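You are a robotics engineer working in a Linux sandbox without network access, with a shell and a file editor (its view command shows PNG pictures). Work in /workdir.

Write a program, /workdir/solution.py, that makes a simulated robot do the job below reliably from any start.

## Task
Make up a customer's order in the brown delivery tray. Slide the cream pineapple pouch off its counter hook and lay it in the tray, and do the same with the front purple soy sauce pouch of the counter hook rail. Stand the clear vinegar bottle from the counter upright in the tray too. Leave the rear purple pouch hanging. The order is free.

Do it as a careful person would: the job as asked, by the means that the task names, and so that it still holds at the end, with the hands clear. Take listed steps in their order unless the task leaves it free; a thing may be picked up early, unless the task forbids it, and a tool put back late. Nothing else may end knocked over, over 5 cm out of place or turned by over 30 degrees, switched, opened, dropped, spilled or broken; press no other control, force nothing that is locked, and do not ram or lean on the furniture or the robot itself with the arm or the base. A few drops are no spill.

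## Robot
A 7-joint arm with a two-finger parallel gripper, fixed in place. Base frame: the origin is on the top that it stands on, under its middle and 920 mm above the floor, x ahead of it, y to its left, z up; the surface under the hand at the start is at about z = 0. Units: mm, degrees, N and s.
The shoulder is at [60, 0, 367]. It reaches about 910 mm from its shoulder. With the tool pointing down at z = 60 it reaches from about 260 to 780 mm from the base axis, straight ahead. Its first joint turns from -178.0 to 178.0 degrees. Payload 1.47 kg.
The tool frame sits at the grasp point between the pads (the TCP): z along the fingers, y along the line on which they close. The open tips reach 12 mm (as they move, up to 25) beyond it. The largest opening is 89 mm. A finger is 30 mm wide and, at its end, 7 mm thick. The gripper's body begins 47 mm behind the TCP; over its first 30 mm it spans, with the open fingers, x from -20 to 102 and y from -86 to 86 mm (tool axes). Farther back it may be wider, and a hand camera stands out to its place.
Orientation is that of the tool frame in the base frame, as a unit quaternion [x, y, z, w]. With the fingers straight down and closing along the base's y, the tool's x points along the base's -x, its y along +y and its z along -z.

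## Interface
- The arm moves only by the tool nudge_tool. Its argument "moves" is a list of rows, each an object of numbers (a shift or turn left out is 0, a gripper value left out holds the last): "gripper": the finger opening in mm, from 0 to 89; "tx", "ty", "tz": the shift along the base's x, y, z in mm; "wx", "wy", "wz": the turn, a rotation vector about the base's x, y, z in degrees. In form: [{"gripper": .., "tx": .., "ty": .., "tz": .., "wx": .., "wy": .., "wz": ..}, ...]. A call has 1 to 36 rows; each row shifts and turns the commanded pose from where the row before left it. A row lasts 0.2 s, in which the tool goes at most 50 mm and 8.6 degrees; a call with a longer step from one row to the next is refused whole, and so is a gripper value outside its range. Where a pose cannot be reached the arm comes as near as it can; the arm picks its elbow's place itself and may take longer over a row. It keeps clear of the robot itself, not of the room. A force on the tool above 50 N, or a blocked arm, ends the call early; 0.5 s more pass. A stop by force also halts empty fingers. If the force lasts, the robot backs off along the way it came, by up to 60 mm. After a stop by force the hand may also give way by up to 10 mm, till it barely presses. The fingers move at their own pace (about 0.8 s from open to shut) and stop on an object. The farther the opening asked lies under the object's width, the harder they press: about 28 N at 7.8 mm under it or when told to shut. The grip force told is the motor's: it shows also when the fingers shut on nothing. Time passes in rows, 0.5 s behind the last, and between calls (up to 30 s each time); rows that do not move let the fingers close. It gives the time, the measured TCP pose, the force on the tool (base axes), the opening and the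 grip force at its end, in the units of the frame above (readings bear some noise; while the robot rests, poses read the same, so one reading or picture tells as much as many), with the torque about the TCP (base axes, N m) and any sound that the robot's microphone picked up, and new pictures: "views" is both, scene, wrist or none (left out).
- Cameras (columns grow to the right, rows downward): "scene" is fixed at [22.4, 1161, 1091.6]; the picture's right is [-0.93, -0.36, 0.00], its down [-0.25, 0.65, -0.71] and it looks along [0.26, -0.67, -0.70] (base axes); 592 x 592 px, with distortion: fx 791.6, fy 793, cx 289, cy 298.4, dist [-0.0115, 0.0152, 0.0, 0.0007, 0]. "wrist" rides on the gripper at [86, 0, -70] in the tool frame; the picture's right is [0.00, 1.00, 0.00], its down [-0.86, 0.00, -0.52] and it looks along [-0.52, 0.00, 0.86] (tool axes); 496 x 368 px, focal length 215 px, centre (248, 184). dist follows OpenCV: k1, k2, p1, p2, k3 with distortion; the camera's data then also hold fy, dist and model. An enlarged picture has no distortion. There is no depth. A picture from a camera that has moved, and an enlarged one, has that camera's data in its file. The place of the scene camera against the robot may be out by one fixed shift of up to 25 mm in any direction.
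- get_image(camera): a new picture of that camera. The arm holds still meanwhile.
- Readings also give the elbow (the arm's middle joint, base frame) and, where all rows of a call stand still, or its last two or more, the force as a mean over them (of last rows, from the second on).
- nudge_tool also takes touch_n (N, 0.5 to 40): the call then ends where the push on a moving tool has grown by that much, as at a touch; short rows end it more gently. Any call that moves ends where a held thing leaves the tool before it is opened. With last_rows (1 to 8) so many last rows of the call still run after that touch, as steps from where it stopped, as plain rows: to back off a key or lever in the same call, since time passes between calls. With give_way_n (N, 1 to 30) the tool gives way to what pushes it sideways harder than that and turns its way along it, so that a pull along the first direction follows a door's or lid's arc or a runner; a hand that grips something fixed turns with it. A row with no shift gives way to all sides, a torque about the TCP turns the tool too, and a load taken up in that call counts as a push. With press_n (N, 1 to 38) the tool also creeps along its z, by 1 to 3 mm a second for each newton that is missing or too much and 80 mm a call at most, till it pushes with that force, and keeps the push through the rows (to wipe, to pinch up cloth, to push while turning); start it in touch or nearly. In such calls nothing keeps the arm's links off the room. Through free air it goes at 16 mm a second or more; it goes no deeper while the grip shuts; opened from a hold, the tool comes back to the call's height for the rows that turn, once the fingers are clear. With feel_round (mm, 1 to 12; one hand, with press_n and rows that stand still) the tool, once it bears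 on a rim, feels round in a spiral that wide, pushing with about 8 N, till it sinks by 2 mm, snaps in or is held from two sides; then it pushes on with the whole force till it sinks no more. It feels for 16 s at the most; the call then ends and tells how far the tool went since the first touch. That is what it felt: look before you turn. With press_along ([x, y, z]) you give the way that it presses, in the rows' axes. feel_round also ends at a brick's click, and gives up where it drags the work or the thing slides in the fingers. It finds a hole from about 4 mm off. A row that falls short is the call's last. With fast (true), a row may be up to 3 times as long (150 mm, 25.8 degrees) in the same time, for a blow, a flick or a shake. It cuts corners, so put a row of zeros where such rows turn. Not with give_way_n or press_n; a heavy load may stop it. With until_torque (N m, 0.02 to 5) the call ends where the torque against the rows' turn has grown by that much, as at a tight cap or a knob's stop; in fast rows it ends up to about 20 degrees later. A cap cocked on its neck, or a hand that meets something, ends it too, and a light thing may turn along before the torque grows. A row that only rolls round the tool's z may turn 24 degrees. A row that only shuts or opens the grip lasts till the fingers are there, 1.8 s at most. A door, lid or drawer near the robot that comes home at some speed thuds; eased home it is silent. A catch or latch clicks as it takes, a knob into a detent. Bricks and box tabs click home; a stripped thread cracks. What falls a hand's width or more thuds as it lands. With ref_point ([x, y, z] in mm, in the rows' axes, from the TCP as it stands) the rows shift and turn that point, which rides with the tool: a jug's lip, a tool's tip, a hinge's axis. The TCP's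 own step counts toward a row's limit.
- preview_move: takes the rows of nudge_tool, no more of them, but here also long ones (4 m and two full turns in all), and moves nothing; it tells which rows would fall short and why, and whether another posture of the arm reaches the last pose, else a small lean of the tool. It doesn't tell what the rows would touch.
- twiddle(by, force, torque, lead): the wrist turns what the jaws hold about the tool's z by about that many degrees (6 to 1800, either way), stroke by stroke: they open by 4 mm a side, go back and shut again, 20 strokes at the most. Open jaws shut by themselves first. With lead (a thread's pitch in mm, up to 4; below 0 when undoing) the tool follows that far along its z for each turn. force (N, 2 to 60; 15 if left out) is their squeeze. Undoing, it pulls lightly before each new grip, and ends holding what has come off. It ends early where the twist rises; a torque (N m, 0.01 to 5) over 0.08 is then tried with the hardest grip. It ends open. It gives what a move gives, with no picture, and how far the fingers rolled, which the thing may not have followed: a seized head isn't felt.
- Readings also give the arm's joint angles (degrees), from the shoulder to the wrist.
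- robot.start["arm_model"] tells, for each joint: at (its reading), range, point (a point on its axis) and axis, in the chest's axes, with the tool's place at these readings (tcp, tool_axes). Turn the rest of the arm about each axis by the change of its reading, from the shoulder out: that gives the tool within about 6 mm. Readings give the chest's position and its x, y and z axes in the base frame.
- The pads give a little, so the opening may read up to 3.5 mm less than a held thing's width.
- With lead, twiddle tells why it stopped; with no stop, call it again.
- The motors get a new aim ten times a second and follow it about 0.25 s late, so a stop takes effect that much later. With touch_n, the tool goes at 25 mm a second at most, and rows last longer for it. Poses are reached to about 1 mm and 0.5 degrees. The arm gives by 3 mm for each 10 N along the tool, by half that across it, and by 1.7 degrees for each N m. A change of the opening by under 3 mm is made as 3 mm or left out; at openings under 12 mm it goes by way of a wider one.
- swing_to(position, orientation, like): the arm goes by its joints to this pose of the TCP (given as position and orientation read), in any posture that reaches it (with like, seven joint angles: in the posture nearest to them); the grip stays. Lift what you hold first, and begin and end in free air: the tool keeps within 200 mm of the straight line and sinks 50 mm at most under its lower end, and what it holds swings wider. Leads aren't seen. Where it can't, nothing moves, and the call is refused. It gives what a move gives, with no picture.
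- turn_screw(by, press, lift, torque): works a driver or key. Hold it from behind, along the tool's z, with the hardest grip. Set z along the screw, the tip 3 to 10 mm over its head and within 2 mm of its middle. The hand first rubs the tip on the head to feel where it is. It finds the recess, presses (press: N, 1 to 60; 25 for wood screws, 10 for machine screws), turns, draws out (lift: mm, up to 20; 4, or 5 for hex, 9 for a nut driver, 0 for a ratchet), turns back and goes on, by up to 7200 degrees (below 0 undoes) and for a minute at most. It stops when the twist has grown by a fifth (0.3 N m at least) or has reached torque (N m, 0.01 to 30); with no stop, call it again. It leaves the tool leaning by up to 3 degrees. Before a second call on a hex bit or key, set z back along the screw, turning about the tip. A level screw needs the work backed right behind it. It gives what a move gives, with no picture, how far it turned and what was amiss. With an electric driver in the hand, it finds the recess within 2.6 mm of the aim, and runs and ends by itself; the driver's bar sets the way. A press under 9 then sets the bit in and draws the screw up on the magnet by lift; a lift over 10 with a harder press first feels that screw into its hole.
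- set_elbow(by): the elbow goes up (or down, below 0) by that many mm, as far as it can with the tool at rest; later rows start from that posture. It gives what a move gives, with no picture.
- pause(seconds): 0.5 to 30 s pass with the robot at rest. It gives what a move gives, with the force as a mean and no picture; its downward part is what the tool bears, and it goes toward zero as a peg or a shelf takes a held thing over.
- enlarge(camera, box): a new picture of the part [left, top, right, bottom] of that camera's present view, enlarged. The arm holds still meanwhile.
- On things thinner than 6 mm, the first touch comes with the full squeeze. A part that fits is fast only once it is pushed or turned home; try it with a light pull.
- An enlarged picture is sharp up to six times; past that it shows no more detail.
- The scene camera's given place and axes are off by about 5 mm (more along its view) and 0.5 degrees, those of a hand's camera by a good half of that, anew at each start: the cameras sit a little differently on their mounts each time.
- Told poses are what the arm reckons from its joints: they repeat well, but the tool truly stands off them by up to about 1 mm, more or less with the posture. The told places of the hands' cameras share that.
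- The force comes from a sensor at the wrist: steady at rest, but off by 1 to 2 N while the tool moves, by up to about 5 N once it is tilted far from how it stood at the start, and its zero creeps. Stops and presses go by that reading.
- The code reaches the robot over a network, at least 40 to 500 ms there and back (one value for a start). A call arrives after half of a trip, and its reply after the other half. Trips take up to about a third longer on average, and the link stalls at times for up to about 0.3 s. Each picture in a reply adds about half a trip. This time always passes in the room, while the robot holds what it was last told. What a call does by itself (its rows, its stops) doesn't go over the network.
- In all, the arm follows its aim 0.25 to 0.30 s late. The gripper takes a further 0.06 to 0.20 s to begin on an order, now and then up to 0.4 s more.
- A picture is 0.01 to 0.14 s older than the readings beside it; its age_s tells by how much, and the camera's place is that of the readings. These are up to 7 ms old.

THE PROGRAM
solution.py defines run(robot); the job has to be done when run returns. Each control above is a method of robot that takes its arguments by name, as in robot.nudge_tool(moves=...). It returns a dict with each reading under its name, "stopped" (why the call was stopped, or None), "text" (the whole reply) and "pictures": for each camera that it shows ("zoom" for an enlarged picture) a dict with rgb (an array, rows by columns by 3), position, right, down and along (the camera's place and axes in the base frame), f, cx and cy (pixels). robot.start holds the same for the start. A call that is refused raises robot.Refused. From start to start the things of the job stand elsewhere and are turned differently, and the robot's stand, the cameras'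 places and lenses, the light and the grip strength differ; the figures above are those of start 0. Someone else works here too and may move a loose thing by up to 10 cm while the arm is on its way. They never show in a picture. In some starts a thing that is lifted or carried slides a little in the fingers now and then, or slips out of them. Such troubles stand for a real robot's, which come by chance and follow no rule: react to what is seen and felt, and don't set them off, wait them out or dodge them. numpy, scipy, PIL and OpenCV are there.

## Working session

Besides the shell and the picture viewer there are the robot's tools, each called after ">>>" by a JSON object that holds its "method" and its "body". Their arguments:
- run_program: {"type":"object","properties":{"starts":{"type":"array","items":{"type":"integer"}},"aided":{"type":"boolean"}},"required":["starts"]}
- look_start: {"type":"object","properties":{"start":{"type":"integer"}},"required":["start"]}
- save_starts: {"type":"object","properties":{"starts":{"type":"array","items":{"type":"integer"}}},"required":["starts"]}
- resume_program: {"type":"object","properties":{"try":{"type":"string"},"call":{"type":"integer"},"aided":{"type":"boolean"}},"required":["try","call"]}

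Start 0 reads:
time: 0.0
position: [81.5, 423.3, 363.9]
orientation: [0.0, 1.0, 0.0, 0.0]
ft_force: [0.0, 0.0, 0.0]
moment: [0.0, 0.0, 0.0]
grip_width: 89.0
grip_force: 0.1
joint angles: [80.9, -10.1, 5.8, 121.6, 1.1, 68.4, -93.8]
elbow: [55.0, 1.1, 665.0]
chest position: [0.1, 0.1, 366.9]
chest axes: [[1.0, 0.0, 0.0], [0.0, 1.0, 0.0], [0.0, 0.0, 1.0]]
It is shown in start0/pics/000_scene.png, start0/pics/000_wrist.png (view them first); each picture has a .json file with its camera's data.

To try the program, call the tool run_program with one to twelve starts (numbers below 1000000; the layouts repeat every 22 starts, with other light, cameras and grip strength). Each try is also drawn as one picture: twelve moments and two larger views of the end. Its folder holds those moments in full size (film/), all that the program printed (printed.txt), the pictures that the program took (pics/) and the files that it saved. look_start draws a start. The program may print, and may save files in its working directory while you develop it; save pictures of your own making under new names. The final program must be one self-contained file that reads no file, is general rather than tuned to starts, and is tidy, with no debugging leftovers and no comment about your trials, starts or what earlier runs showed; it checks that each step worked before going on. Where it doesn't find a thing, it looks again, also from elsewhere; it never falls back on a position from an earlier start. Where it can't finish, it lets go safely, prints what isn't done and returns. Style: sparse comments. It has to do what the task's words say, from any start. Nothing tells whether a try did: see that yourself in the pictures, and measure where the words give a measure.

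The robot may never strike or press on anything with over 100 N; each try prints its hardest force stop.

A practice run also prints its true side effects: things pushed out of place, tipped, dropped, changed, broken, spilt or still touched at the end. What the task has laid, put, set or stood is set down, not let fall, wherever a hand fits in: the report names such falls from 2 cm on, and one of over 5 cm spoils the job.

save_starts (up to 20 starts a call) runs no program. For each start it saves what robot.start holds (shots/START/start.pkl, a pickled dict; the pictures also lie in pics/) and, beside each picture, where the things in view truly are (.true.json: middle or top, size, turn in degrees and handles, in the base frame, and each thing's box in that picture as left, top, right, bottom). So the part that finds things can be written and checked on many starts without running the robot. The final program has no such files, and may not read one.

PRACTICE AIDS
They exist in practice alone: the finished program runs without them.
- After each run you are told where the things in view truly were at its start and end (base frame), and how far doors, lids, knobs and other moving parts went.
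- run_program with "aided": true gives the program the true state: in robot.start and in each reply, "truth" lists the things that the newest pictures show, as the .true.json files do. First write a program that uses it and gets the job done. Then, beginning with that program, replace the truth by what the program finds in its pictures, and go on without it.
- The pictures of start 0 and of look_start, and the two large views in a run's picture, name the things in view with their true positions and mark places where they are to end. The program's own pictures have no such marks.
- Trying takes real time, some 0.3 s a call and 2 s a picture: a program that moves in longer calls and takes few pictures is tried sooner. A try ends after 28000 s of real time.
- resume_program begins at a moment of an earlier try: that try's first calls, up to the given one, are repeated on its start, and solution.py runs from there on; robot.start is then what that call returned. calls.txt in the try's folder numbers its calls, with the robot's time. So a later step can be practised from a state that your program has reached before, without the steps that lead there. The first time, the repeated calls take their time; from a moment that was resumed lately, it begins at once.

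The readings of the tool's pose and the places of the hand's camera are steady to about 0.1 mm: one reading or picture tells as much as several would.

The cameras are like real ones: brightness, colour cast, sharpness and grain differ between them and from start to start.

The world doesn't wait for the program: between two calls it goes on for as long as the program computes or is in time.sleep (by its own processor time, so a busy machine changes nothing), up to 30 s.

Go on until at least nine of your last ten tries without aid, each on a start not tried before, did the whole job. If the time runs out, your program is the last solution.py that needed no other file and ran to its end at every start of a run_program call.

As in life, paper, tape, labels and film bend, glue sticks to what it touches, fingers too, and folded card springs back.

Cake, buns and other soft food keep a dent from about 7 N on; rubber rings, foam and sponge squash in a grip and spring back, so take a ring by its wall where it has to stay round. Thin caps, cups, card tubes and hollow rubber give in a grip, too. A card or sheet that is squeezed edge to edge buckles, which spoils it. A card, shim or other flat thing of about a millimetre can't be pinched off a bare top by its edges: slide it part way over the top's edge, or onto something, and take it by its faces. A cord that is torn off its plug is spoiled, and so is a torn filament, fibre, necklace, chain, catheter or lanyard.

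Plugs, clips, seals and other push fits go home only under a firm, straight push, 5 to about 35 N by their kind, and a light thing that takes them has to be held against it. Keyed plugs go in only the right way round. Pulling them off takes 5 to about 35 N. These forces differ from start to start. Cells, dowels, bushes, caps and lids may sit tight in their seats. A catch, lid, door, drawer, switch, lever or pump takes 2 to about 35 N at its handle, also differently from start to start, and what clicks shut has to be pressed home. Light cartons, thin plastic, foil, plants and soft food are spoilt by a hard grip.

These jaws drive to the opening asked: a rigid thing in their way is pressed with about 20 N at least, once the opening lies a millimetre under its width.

```bash
cd /workdir && ls -laR . | head -50 && cat start0/pics/*.json && nproc && python3 -c "import cv2, numpy, scipy; print(cv2.__version__, numpy.__version__, scipy.__version__)"; pip list 2>/dev/null
```

```text
.:
total 16
drwxr-xr-x  4 agent agent 4096 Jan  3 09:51 .
drwxr-xr-x 22 root  root  4096 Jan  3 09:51 ..
drwxr-xr-x  2 agent agent 4096 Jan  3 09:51 pics
drwxr-xr-x  3 agent agent 4096 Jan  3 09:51 start0

./pics:
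total 8
drwxr-xr-x 2 agent agent 4096 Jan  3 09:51 .
drwxr-xr-x 4 agent agent 4096 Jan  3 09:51 ..

./start0:
total 12
drwxr-xr-x 3 agent agent 4096 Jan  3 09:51 .
drwxr-xr-x 4 agent agent 4096 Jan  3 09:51 ..
drwxr-xr-x 2 agent agent 4096 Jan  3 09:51 pics

./start0/pics:
total 744
drwxr-xr-x 2 agent agent   4096 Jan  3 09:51 .
drwxr-xr-x 3 agent agent   4096 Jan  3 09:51 ..
-rw-r--r-- 1 agent agent    272 Jan  1  1970 000_scene.json
-rw-r--r-- 1 agent agent 503208 Jan  1  1970 000_scene.png
-rw-r--r-- 1 agent agent    191 Jan  1  1970 000_wrist.json
-rw-r--r-- 1 agent agent 238398 Jan  1  1970 000_wrist.png
{"position": [22.4, 1161.0, 1091.6], "right": [-0.9319, -0.3626, 0.0], "down": [-0.2539, 0.6526, -0.7139], "along": [0.2589, -0.6653, -0.7003], "f": 791.6, "cx": 289.0, "cy": 298.4, "fy": 793.0, "dist": [-0.0115, 0.0152, 0.0, 0.0007, 0], "model": "radial", "age_s": 0.034}{"position": [-3.9, 422.5, 432.9], "right": [-0.0013, 1.0, 0.0008], "down": [0.8563, 0.0007, 0.5165], "along": [0.5165, 0.0013, -0.8563], "f": 215.3, "cx": 248.0, "cy": 184.0, "age_s": 0.053}2
4.12.0 2.3.5 1.16.1
```

View /workdir/start0/pics/000_scene.png

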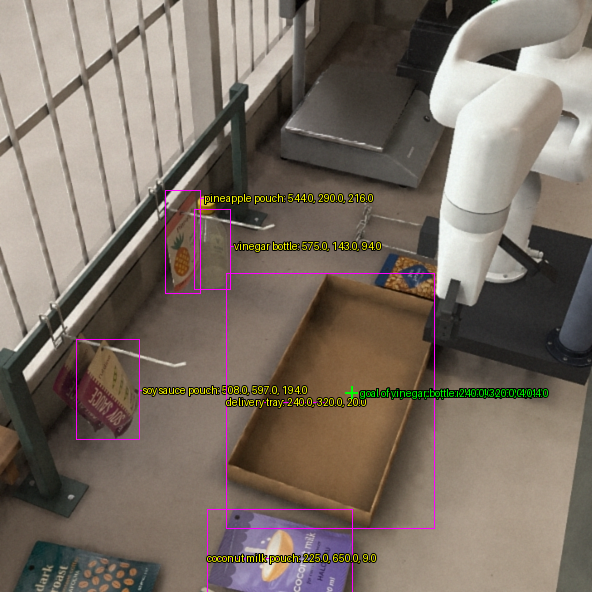

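View /workdir/start0/pics/000_wrist.png

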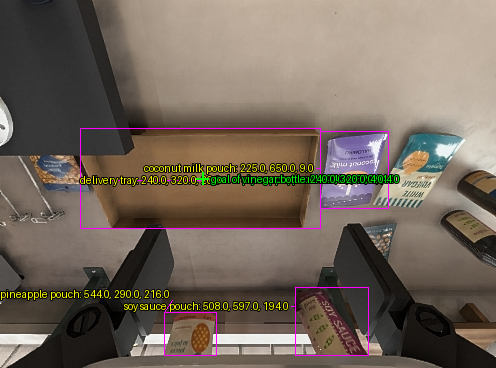

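>>> {"method": "save_starts", "body": {"starts": [0,1,2,3,4,5,6,7,8,9,10,11,12,13,14,15,16,17,18,19]}}

```text
shots/0: start.pkl, pics/000_scene.true.json, pics/000_wrist.true.json
shots/1: start.pkl, pics/000_scene.true.json, pics/000_wrist.true.json
shots/2: start.pkl, pics/000_scene.true.json, pics/000_wrist.true.json
shots/3: start.pkl, pics/000_scene.true.json, pics/000_wrist.true.json
shots/4: start.pkl, pics/000_scene.true.json, pics/000_wrist.true.json
shots/5: start.pkl, pics/000_scene.true.json, pics/000_wrist.true.json
shots/6: start.pkl, pics/000_scene.true.json, pics/000_wrist.true.json
shots/7: start.pkl, pics/000_scene.true.json, pics/000_wrist.true.json
shots/8: start.pkl, pics/000_scene.true.json, pics/000_wrist.true.json
shots/9: start.pkl, pics/000_scene.true.json, pics/000_wrist.true.json
shots/10: start.pkl, pics/000_scene.true.json, pics/000_wrist.true.json
shots/11: start.pkl, pics/000_scene.true.json, pics/000_wrist.true.json
shots/12: start.pkl, pics/000_scene.true.json, pics/000_wrist.true.json
shots/13: start.pkl, pics/000_scene.true.json, pics/000_wrist.true.json
shots/14: start.pkl, pics/000_scene.true.json, pics/000_wrist.true.json
shots/15: start.pkl, pics/000_scene.true.json, pics/000_wrist.true.json
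shots/16: start.pkl, pics/000_scene.true.json, pics/000_wrist.true.json
shots/17: start.pkl, pics/000_scene.true.json, pics/000_wrist.true.json
shots/18: start.pkl, pics/000_scene.true.json, pics/000_wrist.true.json
shots/19: start.pkl, pics/000_scene.true.json, pics/000_wrist.true.json
```

```bash
cd /workdir && ls -R shots/0 && cat shots/0/pics/*.true.json && python3 -c "
import pickle
d=pickle.load(open('shots/0/start.pkl','rb'))
for k,v in d.items():
    if k=='pictures':
        for c,p in v.items(): print(c,{a:(b if a!='rgb' else b.shape) for a,b in p.items()})
    else: print(k,v)
"
```

```text
shots/0:
pics
start.pkl

shots/0/pics:
000_scene.json
000_scene.png
000_scene.true.json
000_wrist.json
000_wrist.png
000_wrist.true.json
{"time_s": 0.0, "things": [{"name": "soy sauce pouch", "centre": [508.0, 597.0, 194.0], "size": [86.0, 26.0, 185.0], "yaw": -89.0, "tilt": 18, "foot_top_z": [93.0, 295.0], "box": [76, 339, 139, 439]}, {"name": "delivery tray", "top": [240.0, 320.0, 4.0], "size": [220.0, 450.0], "yaw": 0.0}, {"name": "pineapple pouch", "centre": [544.0, 290.0, 216.0], "size": [105.0, 22.0, 150.0], "yaw": -89.0, "tilt": 0, "foot_top_z": [141.0, 291.0], "box": [165, 190, 200, 293]}, {"name": "vinegar bottle", "centre": [575.0, 143.0, 94.0], "size": [69.0, 69.0, 188.0], "yaw": 2.0, "tilt": 0, "foot_top_z": [0.0, 188.0], "box": [194, 209, 230, 289]}, {"name": "delivery tray", "centre": [240.0, 320.0, 20.0], "size": [235.0, 470.0, 40.0], "yaw": 0.0, "tilt": 0, "foot_top_z": [0.0, 40.0], "box": [226, 273, 434, 528]}, {"name": "coconut milk pouch", "centre": [225.0, 650.0, 9.0], "size": [122.0, 24.0, 190.0], "yaw": -84.0, "tilt": 94, "foot_top_z": [-9.0, 27.0], "box": [207, 509, 352, 604]}]}{"time_s": 0.0, "things": [{"name": "soy sauce pouch", "centre": [508.0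, 597.0, 194.0], "size": [86.0, 26.0, 185.0], "yaw": -89.0, "tilt": 18, "foot_top_z": [93.0, 295.0], "box": [295, 287, 368, 355]}, {"name": "delivery tray", "top": [240.0, 320.0, 4.0], "size": [220.0, 450.0], "yaw": 0.0}, {"name": "pineapple pouch", "centre": [544.0, 290.0, 216.0], "size": [105.0, 22.0, 150.0], "yaw": -89.0, "tilt": 0, "foot_top_z": [141.0, 291.0], "box": [164, 312, 216, 355]}, {"name": "vinegar bottle", "centre": [575.0, 143.0, 94.0], "size": [69.0, 69.0, 188.0], "yaw": 2.0, "tilt": 0, "foot_top_z": [0.0, 188.0]}, {"name": "delivery tray", "centre": [240.0, 320.0, 20.0], "size": [235.0, 470.0, 40.0], "yaw": 0.0, "tilt": 0, "foot_top_z": [0.0, 40.0], "box": [80, 128, 320, 228]}, {"name": "coconut milk pouch", "centre": [225.0, 650.0, 9.0], "size": [122.0, 24.0, 190.0], "yaw": -84.0, "tilt": 94, "foot_top_z": [-9.0, 27.0], "box": [320, 131, 388, 208]}]}stopped None
text time: 0.0
position: [81.5, 423.3, 363.9]
orientation: [0.0, 1.0, 0.0, 0.0]
ft_force: [0.0, 0.0, 0.0]
moment: [0.0, 0.0, 0.0]
grip_width: 89.0
grip_force: 0.1
joint angles: [80.9, -10.1, 5.8, 121.6, 1.1, 68.4, -93.8]
elbow: [55.0, 1.1, 665.0]
chest position: [0.1, 0.1, 366.9]
chest axes: [[1.0, 0.0, 0.0], [0.0, 1.0, 0.0], [0.0, 0.0, 1.0]]
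time 0.0
position [81.5, 423.3, 363.9]
orientation [0.0, 1.0, 0.0, 0.0]
ft_force [0.0, 0.0, 0.0]
moment [0.0, 0.0, 0.0]
grip_width 89.0
grip_force 0.1
joint angles [80.9, -10.1, 5.8, 121.6, 1.1, 68.4, -93.8]
elbow [55.0, 1.1, 665.0]
chest position [0.1, 0.1, 366.9]
chest axes [[1.0, 0.0, 0.0], [0.0, 1.0, 0.0], [0.0, 0.0, 1.0]]
scene {'position': array([  22.4, 1161. , 1091.6]), 'right': array([-0.9319, -0.3626,  0.    ]), 'down': array([-0.2539,  0.6526, -0.7139]), 'along': array([ 0.2589, -0.6653, -0.7003]), 'f': 791.6, 'cx': 289.0, 'cy': 298.4, 'fy': 793.0, 'dist': array([-0.0115,  0.0152,  0.    ,  0.0007,  0.    ]), 'model': 'radial', 'age_s': 0.034, 'rgb': (592, 592, 3)}
wrist {'position': array([ -3.9, 422.5, 432.9]), 'right': array([-1.3e-03,  1.0e+00,  8.0e-04]), 'down': array([8.563e-01, 7.000e-04, 5.165e-01]), 'along': array([ 0.5165,  0.0013, -0.8563]), 'f': 215.3, 'cx': 248.0, 'cy': 184.0, 'age_s': 0.053, 'rgb': (368, 496, 3)}
arm_model {'at': [80.91, -10.07, 5.78, 121.6, 1.08, 68.41, -93.84], 'range': [[-175.0, 175.0], [-116.0, 118.0], [-175.0, 175.0], [-3.0, 181.0], [-175.0, 175.0], [-95.0, 178.0], [-175.0, 175.0]], 'point': [[60.0, 0.0, 0.0], [60.0, 0.0, 0.0], [51.9, -50.6, 288.5], [54.8, 1.0, 297.7], [76.4, 347.4, 243.8], [76.4, 347.4, 243.8], [81.4, 423.2, 146.8]], 'axis': [[0.0, 0.0, 1.0], [-0.9874, 0.1581, 0.0], [-0.0276, -0.1727, 0.9846], [-0.9981, 0.0594, -0.0176], [0.0617, 0.9279, -0.3677], [-0.9978, 0.0663, 0.0], [0.0001, 0.0004, -1.0]], 'slides': [False, False, False, False, False, False, False], 'tcp': [81.4, 423.3, -3.0], 'tool_axes': [[-1.0, -0.0007, -0.0001], [-0.0007, 1.0, 0.0004], [0.0001, 0.0004, -1.0]]}
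```

>>> {"method": "save_starts", "body": {"starts": [20,21,22,23,24,25,26,27,28,29,30,31,32,33,34,35,36,37,38,39]}}

```text
shots/20: start.pkl, pics/000_scene.true.json, pics/000_wrist.true.json
shots/21: start.pkl, pics/000_scene.true.json, pics/000_wrist.true.json
shots/22: start.pkl, pics/000_scene.true.json, pics/000_wrist.true.json
shots/23: start.pkl, pics/000_scene.true.json, pics/000_wrist.true.json
shots/24: start.pkl, pics/000_scene.true.json, pics/000_wrist.true.json
shots/25: start.pkl, pics/000_scene.true.json, pics/000_wrist.true.json
shots/26: start.pkl, pics/000_scene.true.json, pics/000_wrist.true.json
shots/27: start.pkl, pics/000_scene.true.json, pics/000_wrist.true.json
shots/28: start.pkl, pics/000_scene.true.json, pics/000_wrist.true.json
shots/29: start.pkl, pics/000_scene.true.json, pics/000_wrist.true.json
shots/30: start.pkl, pics/000_scene.true.json, pics/000_wrist.true.json
shots/31: start.pkl, pics/000_scene.true.json, pics/000_wrist.true.json
shots/32: start.pkl, pics/000_scene.true.json, pics/000_wrist.true.json
shots/33: start.pkl, pics/000_scene.true.json, pics/000_wrist.true.json
shots/34: start.pkl, pics/000_scene.true.json, pics/000_wrist.true.json
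shots/35: start.pkl, pics/000_scene.true.json, pics/000_wrist.true.json
shots/36: start.pkl, pics/000_scene.true.json, pics/000_wrist.true.json
shots/37: start.pkl, pics/000_scene.true.json, pics/000_wrist.true.json
shots/38: start.pkl, pics/000_scene.true.json, pics/000_wrist.true.json
shots/39: start.pkl, pics/000_scene.true.json, pics/000_wrist.true.json
```

```bash
cd /workdir && mkdir -p tmp && cat > tmp/mont.py <<'E'
import pickle, numpy as np, cv2, sys, json
for name,rng in (('a',range(0,12)),('b',range(12,24))):
    ims=[];ws=[]
    for s in rng:
        d=pickle.load(open(f'shots/{s}/start.pkl','rb'))
        im=cv2.resize(d['pictures']['scene']['rgb'],(500,500),interpolation=cv2.INTER_AREA)[:,:,::-1].copy()
        cv2.putText(im,str(s),(5,25),0,0.8,(0,0,255),2); ims.append(im)
        w=cv2.resize(d['pictures']['wrist']['rgb'],(496,368))[:,:,::-1].copy()
        cv2.putText(w,str(s),(5,25),0,0.8,(0,0,255),2); ws.append(w)
    cv2.imwrite(f'tmp/scene_{name}.png',np.vstack([np.hstack(ims[i:i+4]) for i in range(0,12,4)]))
    cv2.imwrite(f'tmp/wrist_{name}.png',np.vstack([np.hstack(ws[i:i+4]) for i in range(0,12,4)]))
for s in range(40):
    d=pickle.load(open(f'shots/{s}/start.pkl','rb'))
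    T={}
    for c in('scene','wrist'):
        for t in json.load(open(f'shots/{s}/pics/000_{c}.true.json'))['things']:
            if 'centre' in t: T[t['name']]=t
    sc=d['pictures']['scene']
    print(s,d['position'],d['orientation'],'cam',sc['position'],sc['f'],sc['rgb'].shape,d['pictures']['wrist']['rgb'].shape,d['pictures']['wrist']['f'])
    for k,t in sorted(T.items()): print('    ',k,t['centre'],t['size'],t['yaw'],t['tilt'],t['foot_top_z'])
E
python3 tmp/mont.py
```

```text
0 [81.5, 423.3, 363.9] [0.0, 1.0, 0.0, 0.0] cam [  22.4 1161.  1091.6] 791.6 (592, 592, 3) (368, 496, 3) 215.3
     coconut milk pouch [225.0, 650.0, 9.0] [122.0, 24.0, 190.0] -84.0 94 [-9.0, 27.0]
     delivery tray [240.0, 320.0, 20.0] [235.0, 470.0, 40.0] 0.0 0 [0.0, 40.0]
     pineapple pouch [544.0, 290.0, 216.0] [105.0, 22.0, 150.0] -89.0 0 [141.0, 291.0]
     soy sauce pouch [508.0, 597.0, 194.0] [86.0, 26.0, 185.0] -89.0 18 [93.0, 295.0]
     vinegar bottle [575.0, 143.0, 94.0] [69.0, 69.0, 188.0] 2.0 0 [0.0, 188.0]
1 [355.6, 65.2, 407.4] [0.0, 1.0, 0.0, 0.002] cam [-131.9  741.2  796.3] 500.4 (592, 592, 3) (368, 496, 3) 215.3
     bottle cap [531.0, 59.0, 183.0] [31.0, 31.0, 17.0] 50.0 0 [175.0, 192.0]
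     peanut bag [199.0, 0.0, 10.0] [100.0, 21.0, 140.0] -92.0 91 [-2.0, 21.0]
     pineapple pouch [544.0, 290.0, 216.0] [105.0, 22.0, 150.0] -89.0 0 [141.0, 291.0]
     soy sauce pouch [508.0, 597.0, 194.0] [86.0, 26.0, 185.0] -89.0 18 [93.0, 295.0]
     spare hook [237.0, -76.0, 9.0] [32.0, 225.0, 66.0] 36.0 93 [-15.0, 34.0]
     third counter hook [486.0, 290.0, 294.0] [32.0, 210.0, 66.0] -90.0 0 [260.0, 329.0]
     vinegar bottle [531.0, 59.0, 94.0] [69.0, 69.0, 188.0] 50.0 0 [0.0, 188.0]
2 [384.3, 72.8, 388.3] [0.0, 1.0, 0.0, -0.001] cam [-212.8  451.6  884.5] 571.8 (592, 592, 3) (368, 496, 3) 215.3
     bottle cap [482.0, 226.0, 183.0] [31.0, 31.0, 17.0] -89.0 0 [175.0, 192.0]
     peanut bag [199.0, 100.0, 10.0] [100.0, 21.0, 140.0] -92.0 91 [-2.0, 21.0]
     pineapple pouch [544.0, 390.0, 216.0] [105.0, 22.0, 150.0] -89.0 0 [141.0, 291.0]
     soy sauce pouch [508.0, 697.0, 194.0] [86.0, 26.0, 185.0] -89.0 18 [93.0, 295.0]
     spare hook [246.0, -68.0, 9.0] [32.0, 225.0, 66.0] 40.0 93 [-15.0, 34.0]
     third counter hook [486.0, 390.0, 294.0] [32.0, 210.0, 66.0] -90.0 0 [260.0, 329.0]
     vinegar bottle [482.0, 226.0, 94.0] [69.0, 69.0, 188.0] -89.0 0 [0.0, 188.0]
3 [201.2, 336.9, 407.6] [0.0, 1.0, -0.001, 0.0] cam [-480.7  611.9 1155.3] 786.5 (592, 592, 3) (368, 496, 3) 215.3
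     delivery tray [240.0, 320.0, 20.0] [235.0, 470.0, 40.0] 0.0 0 [0.0, 40.0]
     first counter hook [486.0, 590.0, 294.0] [32.0, 210.0, 66.0] -90.0 1 [260.0, 329.0]
     pineapple pouch [544.0, 290.0, 216.0] [105.0, 22.0, 150.0] -89.0 0 [141.0, 291.0]
     soy sauce pouch [508.0, 597.0, 194.0] [86.0, 26.0, 185.0] -89.0 18 [93.0, 295.0]
     third counter hook [486.0, 290.0, 294.0] [32.0, 210.0, 66.0] -90.0 0 [260.0, 329.0]
     vinegar bottle [489.0, -132.0, 94.0] [69.0, 69.0, 188.0] 163.0 0 [0.0, 188.0]
4 [340.2, 315.7, 425.7] [0.0, 1.0, 0.0, 0.0] cam [981.5 425.6 832.9] 518.1 (592, 592, 3) (368, 496, 3) 215.3
     delivery tray [330.0, 290.0, 20.0] [235.0, 470.0, 40.0] 90.0 0 [0.0, 40.0]
     first counter hook [60.0, 536.0, 294.0] [32.0, 210.0, 66.0] 0.0 1 [260.0, 329.0]
     pineapple pouch [360.0, 594.0, 216.0] [105.0, 22.0, 150.0] 1.0 0 [141.0, 291.0]
     soy sauce pouch [53.0, 558.0, 194.0] [86.0, 26.0, 185.0] 1.0 18 [93.0, 295.0]
     third counter hook [360.0, 536.0, 294.0] [32.0, 210.0, 66.0] 0.0 0 [260.0, 329.0]
     vinegar bottle [730.0, 460.0, 94.0] [69.0, 69.0, 188.0] 2.0 0 [0.0, 188.0]
5 [439.3, 71.7, 460.1] [0.001, 1.0, 0.0, 0.0] cam [-286.9  657.5  734.5] 545.8 (592, 592, 3) (368, 496, 3) 215.3
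     bottle cap [539.0, 121.0, 183.0] [31.0, 31.0, 17.0] 124.0 0 [175.0, 192.0]
     pineapple pouch [544.0, 290.0, 216.0] [105.0, 22.0, 150.0] -89.0 0 [141.0, 291.0]
     soy sauce pouch [508.0, 597.0, 194.0] [86.0, 26.0, 185.0] -89.0 18 [93.0, 295.0]
     third counter hook [486.0, 290.0, 294.0] [32.0, 210.0, 66.0] -90.0 0 [260.0, 329.0]
     vinegar bottle [539.0, 121.0, 94.0] [69.0, 69.0, 188.0] 124.0 0 [0.0, 188.0]
6 [478.9, 231.2, 465.1] [0.0, 1.0, 0.0, 0.0] cam [-36.6 972.9 757. ] 513.5 (592, 592, 3) (368, 496, 3) 215.3
     bottle cap [493.0, 117.0, 183.0] [31.0, 31.0, 17.0] 85.0 0 [175.0, 192.0]
     pineapple pouch [544.0, 390.0, 216.0] [105.0, 22.0, 150.0] -89.0 0 [141.0, 291.0]
     soy sauce pouch [508.0, 697.0, 194.0] [86.0, 26.0, 185.0] -89.0 18 [93.0, 295.0]
     third counter hook [486.0, 390.0, 294.0] [32.0, 210.0, 66.0] -90.0 0 [260.0, 329.0]
     vinegar bottle [493.0, 117.0, 94.0] [69.0, 69.0, 188.0] 86.0 0 [0.0, 188.0]
7 [191.6, 395.3, 454.6] [0.0, 1.0, -0.001, 0.0] cam [-176.6  511.4  940.2] 580.7 (592, 592, 3) (368, 496, 3) 215.3
     pineapple pouch [544.0, 390.0, 216.0] [105.0, 22.0, 150.0] -89.0 0 [141.0, 291.0]
     soy sauce pouch [508.0, 697.0, 194.0] [86.0, 26.0, 185.0] -89.0 18 [93.0, 295.0]
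     third counter hook [486.0, 390.0, 294.0] [32.0, 210.0, 66.0] -90.0 0 [260.0, 329.0]
     vinegar bottle [428.0, 59.0, 94.0] [69.0, 69.0, 188.0] 141.0 0 [0.0, 188.0]
8 [389.6, -39.3, 400.8] [0.0, 1.0, -0.001, -0.001] cam [-55.9 965.7 642.1] 513.9 (592, 592, 3) (368, 496, 3) 215.3
     bottle cap [499.0, 11.0, 183.0] [31.0, 31.0, 17.0] 76.0 0 [175.0, 192.0]
     peanut bag [199.0, 0.0, 10.0] [100.0, 21.0, 140.0] -92.0 91 [-2.0, 21.0]
     pineapple pouch [544.0, 290.0, 216.0] [105.0, 22.0, 150.0] -89.0 0 [141.0, 291.0]
     soy sauce pouch [508.0, 597.0, 194.0] [86.0, 26.0, 185.0] -89.0 18 [93.0, 295.0]
     spare hook [246.0, -168.0, 9.0] [32.0, 225.0, 66.0] 40.0 93 [-15.0, 34.0]
     third counter hook [486.0, 290.0, 294.0] [32.0, 210.0, 66.0] -90.0 0 [260.0, 329.0]
     vinegar bottle [499.0, 11.0, 94.0] [69.0, 69.0, 188.0] 76.0 0 [0.0, 188.0]
9 [227.0, 354.2, 364.3] [0.0, 1.0, 0.0, 0.0] cam [ 361.6 1024.5  808.7] 655.3 (592, 592, 3) (368, 496, 3) 215.3
     bottle cap [336.0, 111.0, 183.0] [31.0, 31.0, 17.0] -84.0 0 [175.0, 192.0]
     delivery tray [240.0, 420.0, 20.0] [235.0, 470.0, 40.0] 0.0 0 [0.0, 40.0]
     peanut bag [199.0, 100.0, 10.0] [100.0, 21.0, 140.0] -92.0 91 [-2.0, 21.0]
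     pineapple pouch [544.0, 390.0, 216.0] [105.0, 22.0, 150.0] -89.0 0 [141.0, 291.0]
     soy sauce pouch [508.0, 697.0, 194.0] [86.0, 26.0, 185.0] -89.0 18 [93.0, 295.0]
     third counter hook [486.0, 390.0, 294.0] [32.0, 210.0, 66.0] -90.0 0 [260.0, 329.0]
     vinegar bottle [336.0, 111.0, 94.0] [69.0, 69.0, 188.0] -84.0 0 [0.0, 188.0]
10 [478.0, 238.1, 455.4] [-0.001, 1.0, 0.0, 0.001] cam [111.6 913.7 827. ] 557.0 (592, 592, 3) (368, 496, 3) 215.3
     bottle cap [604.0, 95.0, 183.0] [31.0, 31.0, 17.0] 170.0 0 [175.0, 192.0]
     first counter hook [486.0, 590.0, 294.0] [32.0, 210.0, 66.0] -90.0 1 [260.0, 329.0]
     pineapple pouch [544.0, 290.0, 216.0] [105.0, 22.0, 150.0] -89.0 0 [141.0, 291.0]
     soy sauce pouch [508.0, 597.0, 194.0] [86.0, 26.0, 185.0] -89.0 18 [93.0, 295.0]
     third counter hook [486.0, 290.0, 294.0] [32.0, 210.0, 66.0] -90.0 0 [260.0, 329.0]
     vinegar bottle [604.0, 95.0, 94.0] [69.0, 69.0, 188.0] 170.0 0 [0.0, 188.0]
11 [456.2, 38.2, 427.3] [-0.001, 1.0, 0.0, 0.0] cam [-173.   648.   898.6] 560.5 (592, 592, 3) (368, 496, 3) 215.3
     bottle cap [449.0, 315.0, 183.0] [31.0, 31.0, 17.0] -31.0 0 [175.0, 192.0]
     pineapple pouch [544.0, 390.0, 216.0] [105.0, 22.0, 150.0] -89.0 0 [141.0, 291.0]
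     soy sauce pouch [508.0, 697.0, 194.0] [86.0, 26.0, 185.0] -89.0 18 [93.0, 295.0]
     spare hook [237.0, 24.0, 9.0] [32.0, 225.0, 66.0] 36.0 93 [-15.0, 34.0]
     third counter hook [486.0, 390.0, 294.0] [32.0, 210.0, 66.0] -90.0 0 [260.0, 329.0]
     vinegar bottle [449.0, 315.0, 94.0] [69.0, 69.0, 188.0] -31.0 0 [0.0, 188.0]
12 [284.0, 437.4, 380.2] [0.0, 1.0, 0.001, 0.001] cam [276.5 967.3 864.4] 661.1 (592, 592, 3) (368, 496, 3) 215.3
     bottle cap [494.0, 135.0, 183.0] [31.0, 31.0, 17.0] -86.0 0 [175.0, 192.0]
     delivery tray [240.0, 420.0, 20.0] [235.0, 470.0, 40.0] 0.0 0 [0.0, 40.0]
     first counter hook [486.0, 690.0, 294.0] [32.0, 210.0, 66.0] -90.0 1 [260.0, 329.0]
     pineapple pouch [544.0, 390.0, 216.0] [105.0, 22.0, 150.0] -89.0 0 [141.0, 291.0]
     soy sauce pouch [543.0, 697.0, 192.0] [86.0, 26.0, 185.0] -88.0 18 [91.0, 293.0]
     third counter hook [486.0, 390.0, 294.0] [32.0, 210.0, 66.0] -90.0 0 [260.0, 329.0]
     vinegar bottle [494.0, 135.0, 94.0] [69.0, 69.0, 188.0] -86.0 0 [0.0, 188.0]
13 [386.2, -158.1, 457.9] [0.0, 1.0, 0.0, 0.0] cam [462.8 738.8 700. ] 521.3 (592, 592, 3) (368, 496, 3) 215.3
     bottle cap [221.0, -407.0, 183.0] [31.0, 31.0, 17.0] -12.0 0 [175.0, 192.0]
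     pineapple pouch [590.0, -179.0, 216.0] [105.0, 22.0, 150.0] -134.0 0 [141.0, 291.0]
     soy sauce pouch [781.0, 63.0, 194.0] [86.0, 26.0, 185.0] -134.0 18 [93.0, 295.0]
     third counter hook [549.0, -139.0, 294.0] [32.0, 210.0, 66.0] -135.0 0 [260.0, 329.0]
     vinegar bottle [221.0, -407.0, 94.0] [69.0, 69.0, 188.0] -12.0 0 [0.0, 188.0]
14 [119.1, 429.3, 439.4] [0.0, 1.0, 0.0, 0.0] cam [ 141.6 1332.6  971.7] 791.6 (592, 592, 3) (368, 496, 3) 215.3
     delivery tray [240.0, 420.0, 20.0] [235.0, 470.0, 40.0] 0.0 0 [0.0, 40.0]
     pineapple pouch [544.0, 390.0, 216.0] [105.0, 22.0, 150.0] -89.0 0 [141.0, 291.0]
     soy sauce pouch [508.0, 697.0, 194.0] [86.0, 26.0, 185.0] -89.0 18 [93.0, 295.0]
     third counter hook [486.0, 390.0, 294.0] [32.0, 210.0, 66.0] -90.0 0 [260.0, 329.0]
     vinegar bottle [452.0, 128.0, 94.0] [69.0, 69.0, 188.0] -116.0 0 [0.0, 188.0]
15 [442.4, 259.4, 374.8] [0.0, 1.0, 0.0, 0.0] cam [-273.6  677.   804.5] 568.9 (592, 592, 3) (368, 496, 3) 215.3
     bottle cap [461.0, 46.0, 183.0] [31.0, 31.0, 17.0] -179.0 0 [175.0, 192.0]
     delivery tray [240.0, 420.0, 20.0] [235.0, 470.0, 40.0] 0.0 0 [0.0, 40.0]
     first counter hook [486.0, 690.0, 294.0] [32.0, 210.0, 66.0] -90.0 1 [260.0, 329.0]
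     pineapple pouch [544.0, 390.0, 216.0] [105.0, 22.0, 150.0] -89.0 0 [141.0, 291.0]
     soy sauce pouch [508.0, 697.0, 194.0] [86.0, 26.0, 185.0] -89.0 18 [93.0, 295.0]
     third counter hook [486.0, 390.0, 294.0] [32.0, 210.0, 66.0] -90.0 0 [260.0, 329.0]
     vinegar bottle [461.0, 46.0, 94.0] [69.0, 69.0, 188.0] -179.0 0 [0.0, 188.0]
16 [44.2, 402.9, 418.0] [0.0, 1.0, 0.0, 0.0] cam [ 145.2 1310.2  954. ] 791.6 (592, 592, 3) (368, 496, 3) 215.3
     pineapple pouch [544.0, 290.0, 216.0] [105.0, 22.0, 150.0] -89.0 0 [141.0, 291.0]
     soy sauce pouch [508.0, 597.0, 194.0] [86.0, 26.0, 185.0] -89.0 18 [93.0, 295.0]
     vinegar bottle [465.0, 245.0, 94.0] [69.0, 69.0, 188.0] -166.0 0 [0.0, 188.0]
17 [376.5, 107.5, 465.5] [0.0, 1.0, -0.002, 0.001] cam [-624.4  538.2  908. ] 791.6 (592, 592, 3) (368, 496, 3) 215.3
     bottle cap [600.0, 207.0, 183.0] [31.0, 31.0, 17.0] 143.0 0 [175.0, 192.0]
     pineapple pouch [544.0, 390.0, 216.0] [105.0, 22.0, 150.0] -89.0 0 [141.0, 291.0]
     soy sauce pouch [508.0, 697.0, 194.0] [86.0, 26.0, 185.0] -89.0 18 [93.0, 295.0]
     third counter hook [486.0, 390.0, 294.0] [32.0, 210.0, 66.0] -90.0 0 [260.0, 329.0]
     vinegar bottle [600.0, 207.0, 94.0] [69.0, 69.0, 188.0] 143.0 0 [0.0, 188.0]
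18 [166.9, 403.9, 402.7] [0.001, 1.0, 0.0, 0.0] cam [-96.5 849.2 821.5] 505.2 (592, 592, 3) (368, 496, 3) 215.3
     delivery tray [240.0, 420.0, 20.0] [235.0, 470.0, 40.0] 0.0 0 [0.0, 40.0]
     pineapple pouch [544.0, 390.0, 216.0] [105.0, 22.0, 150.0] -89.0 0 [141.0, 291.0]
     soy sauce pouch [508.0, 697.0, 194.0] [86.0, 26.0, 185.0] -89.0 18 [93.0, 295.0]
     third counter hook [486.0, 390.0, 294.0] [32.0, 210.0, 66.0] -90.0 0 [260.0, 329.0]
     vinegar bottle [530.0, 164.0, 94.0] [69.0, 69.0, 188.0] -88.0 0 [0.0, 188.0]
19 [391.7, -16.2, 428.0] [0.0, 1.0, 0.0, 0.0] cam [-76.5 858.2 721.9] 490.9 (592, 592, 3) (368, 496, 3) 215.3
     bottle cap [628.0, 43.0, 183.0] [31.0, 31.0, 17.0] -59.0 0 [175.0, 192.0]
     pineapple pouch [544.0, 290.0, 216.0] [105.0, 22.0, 150.0] -89.0 0 [141.0, 291.0]
     soy sauce pouch [508.0, 597.0, 194.0] [86.0, 26.0, 185.0] -89.0 18 [93.0, 295.0]
     spare hook [246.0, -168.0, 9.0] [32.0, 225.0, 66.0] 40.0 93 [-15.0, 34.0]
     third counter hook [486.0, 290.0, 294.0] [32.0, 210.0, 66.0] -90.0 0 [260.0, 329.0]
     vinegar bottle [628.0, 43.0, 94.0] [69.0, 69.0, 188.0] -59.0 0 [0.0, 188.0]
20 [445.6, -79.1, 394.6] [-0.001, 1.0, 0.0, -0.001] cam [505.2 745.3 671.2] 514.5 (592, 592, 3) (368, 496, 3) 215.3
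     bottle cap [282.0, -407.0, 183.0] [31.0, 31.0, 17.0] -175.0 0 [175.0, 192.0]
     delivery tray [396.0, 57.0, 20.0] [235.0, 470.0, 40.0] -45.0 0 [0.0, 40.0]
     first counter hook [761.0, 74.0, 294.0] [32.0, 210.0, 66.0] -135.0 1 [260.0, 329.0]
     pineapple pouch [590.0, -179.0, 216.0] [105.0, 22.0, 150.0] -134.0 0 [141.0, 291.0]
     soy sauce pouch [806.0, 38.0, 192.0] [86.0, 26.0, 185.0] -133.0 18 [91.0, 293.0]
     third counter hook [549.0, -139.0, 294.0] [32.0, 210.0, 66.0] -135.0 0 [260.0, 329.0]
     vinegar bottle [282.0, -407.0, 94.0] [69.0, 69.0, 188.0] -175.0 0 [0.0, 188.0]
21 [371.3, 123.9, 372.1] [0.0, 1.0, 0.0, 0.0] cam [-184.9  460.9  887.5] 591.8 (592, 592, 3) (368, 496, 3) 215.3
     bottle cap [418.0, 163.0, 183.0] [31.0, 31.0, 17.0] 43.0 0 [175.0, 192.0]
     peanut bag [199.0, 100.0, 10.0] [100.0, 21.0, 140.0] -92.0 91 [-2.0, 21.0]
     pineapple pouch [544.0, 390.0, 216.0] [105.0, 22.0, 150.0] -89.0 0 [141.0, 291.0]
     soy sauce pouch [508.0, 697.0, 194.0] [86.0, 26.0, 185.0] -89.0 18 [93.0, 295.0]
     spare hook [246.0, -68.0, 9.0] [32.0, 225.0, 66.0] 40.0 93 [-15.0, 34.0]
     third counter hook [486.0, 390.0, 294.0] [32.0, 210.0, 66.0] -90.0 0 [260.0, 329.0]
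     vinegar bottle [418.0, 163.0, 94.0] [69.0, 69.0, 188.0] 43.0 0 [0.0, 188.0]
22 [412.2, 339.8, 365.9] [0.0, 1.0, 0.0, 0.0] cam [  60.2 1053.9 1190.3] 791.6 (592, 592, 3) (368, 496, 3) 215.3
     bottle cap [575.0, 143.0, 183.0] [31.0, 31.0, 17.0] 2.0 0 [175.0, 192.0]
     delivery tray [240.0, 320.0, 20.0] [235.0, 470.0, 40.0] 0.0 0 [0.0, 40.0]
     first counter hook [486.0, 590.0, 294.0] [32.0, 210.0, 66.0] -90.0 1 [260.0, 329.0]
     pineapple pouch [544.0, 290.0, 216.0] [105.0, 22.0, 150.0] -89.0 0 [141.0, 291.0]
     soy sauce pouch [543.0, 597.0, 192.0] [86.0, 26.0, 185.0] -88.0 18 [91.0, 293.0]
     third counter hook [486.0, 290.0, 294.0] [32.0, 210.0, 66.0] -90.0 0 [260.0, 329.0]
     vinegar bottle [575.0, 143.0, 94.0] [69.0, 69.0, 188.0] 2.0 0 [0.0, 188.0]
23 [369.0, 225.4, 375.4] [0.0, 1.0, 0.0, 0.0] cam [165.6 860.  852. ] 552.3 (592, 592, 3) (368, 496, 3) 215.3
     bottle cap [531.0, 59.0, 183.0] [31.0, 31.0, 17.0] 50.0 0 [175.0, 192.0]
     delivery tray [240.0, 320.0, 20.0] [235.0, 470.0, 40.0] 0.0 0 [0.0, 40.0]
     first counter hook [486.0, 590.0, 294.0] [32.0, 210.0, 66.0] -90.0 1 [260.0, 329.0]
     pineapple pouch [544.0, 290.0, 216.0] [105.0, 22.0, 150.0] -89.0 0 [141.0, 291.0]
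     soy sauce pouch [508.0, 597.0, 194.0] [86.0, 26.0, 185.0] -89.0 18 [93.0, 295.0]
     third counter hook [486.0, 290.0, 294.0] [32.0, 210.0, 66.0] -90.0 0 [260.0, 329.0]
     vinegar bottle [531.0, 59.0, 94.0] [69.0, 69.0, 188.0] 50.0 0 [0.0, 188.0]
24 [20.9, 365.1, 461.7] [0.0, 1.0, 0.0, 0.0] cam [-340.6  707.   720.8] 573.0 (592, 592, 3) (368, 496, 3) 215.3
     pineapple pouch [544.0, 390.0, 216.0] [105.0, 22.0, 150.0] -89.0 0 [141.0, 291.0]
     soy sauce pouch [508.0, 697.0, 194.0] [86.0, 26.0, 185.0] -89.0 18 [93.0, 295.0]
     vinegar bottle [482.0, 226.0, 94.0] [69.0, 69.0, 188.0] -89.0 0 [0.0, 188.0]
25 [446.7, -37.0, 448.2] [0.0, 1.0, -0.001, 0.0] cam [315.5 895.3 868.8] 696.4 (592, 592, 3) (368, 496, 3) 215.3
     bottle cap [489.0, -132.0, 183.0] [31.0, 31.0, 17.0] 162.0 0 [175.0, 192.0]
     pineapple pouch [544.0, 290.0, 216.0] [105.0, 22.0, 150.0] -89.0 0 [141.0, 291.0]
     soy sauce pouch [508.0, 597.0, 194.0] [86.0, 26.0, 185.0] -89.0 18 [93.0, 295.0]
     third counter hook [486.0, 290.0, 294.0] [32.0, 210.0, 66.0] -90.0 0 [260.0, 329.0]
     vinegar bottle [489.0, -132.0, 94.0] [69.0, 69.0, 188.0] 163.0 0 [0.0, 188.0]
26 [57.1, 493.8, 388.3] [-0.002, 1.0, 0.001, 0.001] cam [834.5 144.5 935.4] 540.4 (592, 592, 3) (368, 496, 3) 215.3
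     bottle cap [-290.0, 300.0, 178.0] [27.0, 27.0, 27.0] 0.0 0 [165.0, 192.0]
     dark roast coffee packet [-130.0, 519.0, 8.0] [83.0, 17.0, 190.0] 10.0 91 [-1.0, 18.0]
     first counter hook [60.0, 536.0, 294.0] [32.0, 210.0, 66.0] 0.0 1 [260.0, 329.0]
     pineapple pouch [360.0, 594.0, 216.0] [105.0, 22.0, 150.0] 1.0 0 [141.0, 291.0]
     soy sauce pouch [53.0, 593.0, 192.0] [86.0, 26.0, 185.0] 2.0 18 [91.0, 293.0]
     third counter hook [360.0, 536.0, 294.0] [32.0, 210.0, 66.0] 0.0 0 [260.0, 329.0]
     vinegar bottle [730.0, 460.0, 94.0] [69.0, 69.0, 188.0] 2.0 0 [0.0, 188.0]
27 [145.7, 374.2, 437.8] [0.0, 1.0, 0.0, 0.0] cam [ 273.  -178.3  864.4] 611.8 (592, 592, 3) (368, 496, 3) 215.3
     delivery tray [240.0, 320.0, 20.0] [235.0, 470.0, 40.0] 0.0 0 [0.0, 40.0]
     pineapple pouch [544.0, 290.0, 216.0] [105.0, 22.0, 150.0] -89.0 0 [141.0, 291.0]
     soy sauce pouch [508.0, 597.0, 194.0] [86.0, 26.0, 185.0] -89.0 18 [93.0, 295.0]
     third counter hook [486.0, 290.0, 294.0] [32.0, 210.0, 66.0] -90.0 0 [260.0, 329.0]
     vinegar bottle [539.0, 121.0, 94.0] [69.0, 69.0, 188.0] 124.0 0 [0.0, 188.0]
28 [411.8, 338.9, 378.6] [0.0, 1.0, -0.001, -0.001] cam [-278.   717.5  748.1] 543.2 (592, 592, 3) (368, 496, 3) 215.3
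     bottle cap [493.0, 117.0, 183.0] [31.0, 31.0, 17.0] 85.0 0 [175.0, 192.0]
     delivery tray [240.0, 420.0, 20.0] [235.0, 470.0, 40.0] 0.0 0 [0.0, 40.0]
     first counter hook [486.0, 690.0, 294.0] [32.0, 210.0, 66.0] -90.0 1 [260.0, 329.0]
     pineapple pouch [544.0, 390.0, 216.0] [105.0, 22.0, 150.0] -89.0 0 [141.0, 291.0]
     soy sauce pouch [543.0, 697.0, 192.0] [86.0, 26.0, 185.0] -88.0 18 [91.0, 293.0]
     third counter hook [486.0, 390.0, 294.0] [32.0, 210.0, 66.0] -90.0 0 [260.0, 329.0]
     vinegar bottle [493.0, 117.0, 94.0] [69.0, 69.0, 188.0] 86.0 0 [0.0, 188.0]
29 [192.2, 472.2, 393.0] [0.002, 1.0, -0.001, -0.003] cam [  70.2 1291.6 1008.5] 791.6 (592, 592, 3) (368, 496, 3) 215.3
     delivery tray [240.0, 420.0, 20.0] [235.0, 470.0, 40.0] 0.0 0 [0.0, 40.0]
     first counter hook [486.0, 690.0, 294.0] [32.0, 210.0, 66.0] -90.0 1 [260.0, 329.0]
     pineapple pouch [544.0, 390.0, 216.0] [105.0, 22.0, 150.0] -89.0 0 [141.0, 291.0]
     soy sauce pouch [508.0, 697.0, 194.0] [86.0, 26.0, 185.0] -89.0 18 [93.0, 295.0]
     third counter hook [486.0, 390.0, 294.0] [32.0, 210.0, 66.0] -90.0 0 [260.0, 329.0]
     vinegar bottle [428.0, 59.0, 94.0] [69.0, 69.0, 188.0] 141.0 0 [0.0, 188.0]
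30 [274.1, 431.4, 383.0] [0.0, 1.0, 0.0, 0.0] cam [ 420.2 -309.2  786.4] 549.5 (592, 592, 3) (368, 496, 3) 215.3
     coconut milk pouch [225.0, 650.0, 9.0] [122.0, 24.0, 190.0] -84.0 94 [-9.0, 27.0]
     delivery tray [240.0, 320.0, 20.0] [235.0, 470.0, 40.0] 0.0 0 [0.0, 40.0]
     first counter hook [486.0, 590.0, 294.0] [32.0, 210.0, 66.0] -90.0 1 [260.0, 329.0]
     pineapple pouch [544.0, 290.0, 216.0] [105.0, 22.0, 150.0] -89.0 0 [141.0, 291.0]
     soy sauce pouch [543.0, 597.0, 192.0] [86.0, 26.0, 185.0] -88.0 18 [91.0, 293.0]
     third counter hook [486.0, 290.0, 294.0] [32.0, 210.0, 66.0] -90.0 0 [260.0, 329.0]
     vinegar bottle [499.0, 11.0, 94.0] [69.0, 69.0, 188.0] 76.0 0 [0.0, 188.0]
31 [87.1, 450.3, 380.1] [0.0, 1.0, 0.0, 0.001] cam [380.1 930.2 893.8] 602.2 (592, 592, 3) (368, 496, 3) 215.3
     delivery tray [240.0, 420.0, 20.0] [235.0, 470.0, 40.0] 0.0 0 [0.0, 40.0]
     pineapple pouch [544.0, 390.0, 216.0] [105.0, 22.0, 150.0] -89.0 0 [141.0, 291.0]
     soy sauce pouch [508.0, 697.0, 194.0] [86.0, 26.0, 185.0] -89.0 18 [93.0, 295.0]
     vinegar bottle [336.0, 111.0, 94.0] [69.0, 69.0, 188.0] -84.0 0 [0.0, 188.0]
32 [306.7, 93.1, 458.5] [0.002, 1.0, 0.0, 0.0] cam [-512.   854.6  902.1] 765.5 (592, 592, 3) (368, 496, 3) 215.3
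     bottle cap [604.0, 95.0, 183.0] [31.0, 31.0, 17.0] 170.0 0 [175.0, 192.0]
     pineapple pouch [544.0, 290.0, 216.0] [105.0, 22.0, 150.0] -89.0 0 [141.0, 291.0]
     soy sauce pouch [508.0, 597.0, 194.0] [86.0, 26.0, 185.0] -89.0 18 [93.0, 295.0]
     third counter hook [486.0, 290.0, 294.0] [32.0, 210.0, 66.0] -90.0 0 [260.0, 329.0]
     vinegar bottle [604.0, 95.0, 94.0] [69.0, 69.0, 188.0] 170.0 0 [0.0, 188.0]
33 [373.5, 117.0, 421.4] [0.0, 1.0, -0.002, -0.001] cam [-215.1  476.1  863.1] 588.9 (592, 592, 3) (368, 496, 3) 215.3
     bottle cap [449.0, 315.0, 183.0] [31.0, 31.0, 17.0] -31.0 0 [175.0, 192.0]
     pineapple pouch [544.0, 390.0, 216.0] [105.0, 22.0, 150.0] -89.0 0 [141.0, 291.0]
     soy sauce pouch [508.0, 697.0, 194.0] [86.0, 26.0, 185.0] -89.0 18 [93.0, 295.0]
     spare hook [237.0, 24.0, 9.0] [32.0, 225.0, 66.0] 36.0 93 [-15.0, 34.0]
     third counter hook [486.0, 390.0, 294.0] [32.0, 210.0, 66.0] -90.0 0 [260.0, 329.0]
     vinegar bottle [449.0, 315.0, 94.0] [69.0, 69.0, 188.0] -31.0 0 [0.0, 188.0]
34 [60.3, 443.7, 453.3] [0.0, 1.0, 0.0, 0.0] cam [ 149.7 1134.5  638.6] 581.5 (592, 592, 3) (368, 496, 3) 215.3
     pineapple pouch [544.0, 390.0, 216.0] [105.0, 22.0, 150.0] -89.0 0 [141.0, 291.0]
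     soy sauce pouch [508.0, 697.0, 194.0] [86.0, 26.0, 185.0] -89.0 18 [93.0, 295.0]
     vinegar bottle [494.0, 135.0, 94.0] [69.0, 69.0, 188.0] -86.0 0 [0.0, 188.0]
35 [346.3, 170.1, 455.0] [0.0, 1.0, -0.001, 0.0] cam [1074.7  179.7  780.8] 675.0 (592, 592, 3) (368, 496, 3) 215.3
     pineapple pouch [590.0, -179.0, 216.0] [105.0, 22.0, 150.0] -134.0 0 [141.0, 291.0]
     soy sauce pouch [781.0, 64.0, 194.0] [86.0, 26.0, 185.0] -134.0 18 [93.0, 295.0]
     vinegar bottle [221.0, -407.0, 94.0] [69.0, 69.0, 188.0] -12.0 0 [0.0, 188.0]
36 [-2.1, 360.7, 393.5] [0.003, 1.0, 0.001, 0.0] cam [-265.   824.2  755.9] 548.0 (592, 592, 3) (368, 496, 3) 215.3
     pineapple pouch [544.0, 390.0, 216.0] [105.0, 22.0, 150.0] -89.0 0 [141.0, 291.0]
     soy sauce pouch [508.0, 697.0, 194.0] [86.0, 26.0, 185.0] -89.0 18 [93.0, 295.0]
     vinegar bottle [452.0, 128.0, 94.0] [69.0, 69.0, 188.0] -116.0 0 [0.0, 188.0]
37 [403.0, 237.5, 432.1] [0.0, 1.0, 0.0, 0.0] cam [-171.8  503.8  945.6] 594.1 (592, 592, 3) (368, 496, 3) 215.3
     bottle cap [461.0, 46.0, 183.0] [31.0, 31.0, 17.0] -179.0 0 [175.0, 192.0]
     pineapple pouch [544.0, 390.0, 216.0] [105.0, 22.0, 150.0] -89.0 0 [141.0, 291.0]
     soy sauce pouch [508.0, 697.0, 194.0] [86.0, 26.0, 185.0] -89.0 18 [93.0, 295.0]
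     third counter hook [486.0, 390.0, 294.0] [32.0, 210.0, 66.0] -90.0 0 [260.0, 329.0]
     vinegar bottle [461.0, 46.0, 94.0] [69.0, 69.0, 188.0] -179.0 0 [0.0, 188.0]
38 [363.0, 168.7, 363.2] [0.0, 1.0, 0.0, 0.0] cam [-142.6 1232.9  930.1] 791.6 (592, 592, 3) (368, 496, 3) 215.3
     bottle cap [465.0, 245.0, 183.0] [31.0, 31.0, 17.0] -166.0 0 [175.0, 192.0]
     delivery tray [240.0, 320.0, 20.0] [235.0, 470.0, 40.0] 0.0 0 [0.0, 40.0]
     peanut bag [199.0, 0.0, 10.0] [100.0, 21.0, 140.0] -92.0 91 [-2.0, 21.0]
     pineapple pouch [544.0, 290.0, 216.0] [105.0, 22.0, 150.0] -89.0 0 [141.0, 291.0]
     soy sauce pouch [508.0, 597.0, 194.0] [86.0, 26.0, 185.0] -89.0 18 [93.0, 295.0]
     spare hook [237.0, -76.0, 9.0] [32.0, 225.0, 66.0] 36.0 93 [-15.0, 34.0]
     third counter hook [486.0, 290.0, 294.0] [32.0, 210.0, 66.0] -90.0 0 [260.0, 329.0]
     vinegar bottle [465.0, 245.0, 94.0] [69.0, 69.0, 188.0] -166.0 0 [0.0, 188.0]
39 [378.2, 100.9, 402.8] [0.002, 1.0, 0.001, -0.001] cam [ 181.9 1036.1  798.9] 594.6 (592, 592, 3) (368, 496, 3) 215.3
     bottle cap [600.0, 207.0, 183.0] [31.0, 31.0, 17.0] 143.0 0 [175.0, 192.0]
     peanut bag [199.0, 100.0, 10.0] [100.0, 21.0, 140.0] -92.0 91 [-2.0, 21.0]
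     pineapple pouch [544.0, 390.0, 216.0] [105.0, 22.0, 150.0] -89.0 0 [141.0, 291.0]
     soy sauce pouch [508.0, 697.0, 194.0] [86.0, 26.0, 185.0] -89.0 18 [93.0, 295.0]
     spare hook [246.0, -68.0, 9.0] [32.0, 225.0, 66.0] 40.0 93 [-15.0, 34.0]
     third counter hook [486.0, 390.0, 294.0] [32.0, 210.0, 66.0] -90.0 0 [260.0, 329.0]
     vinegar bottle [600.0, 207.0, 94.0] [69.0, 69.0, 188.0] 143.0 0 [0.0, 188.0]
```

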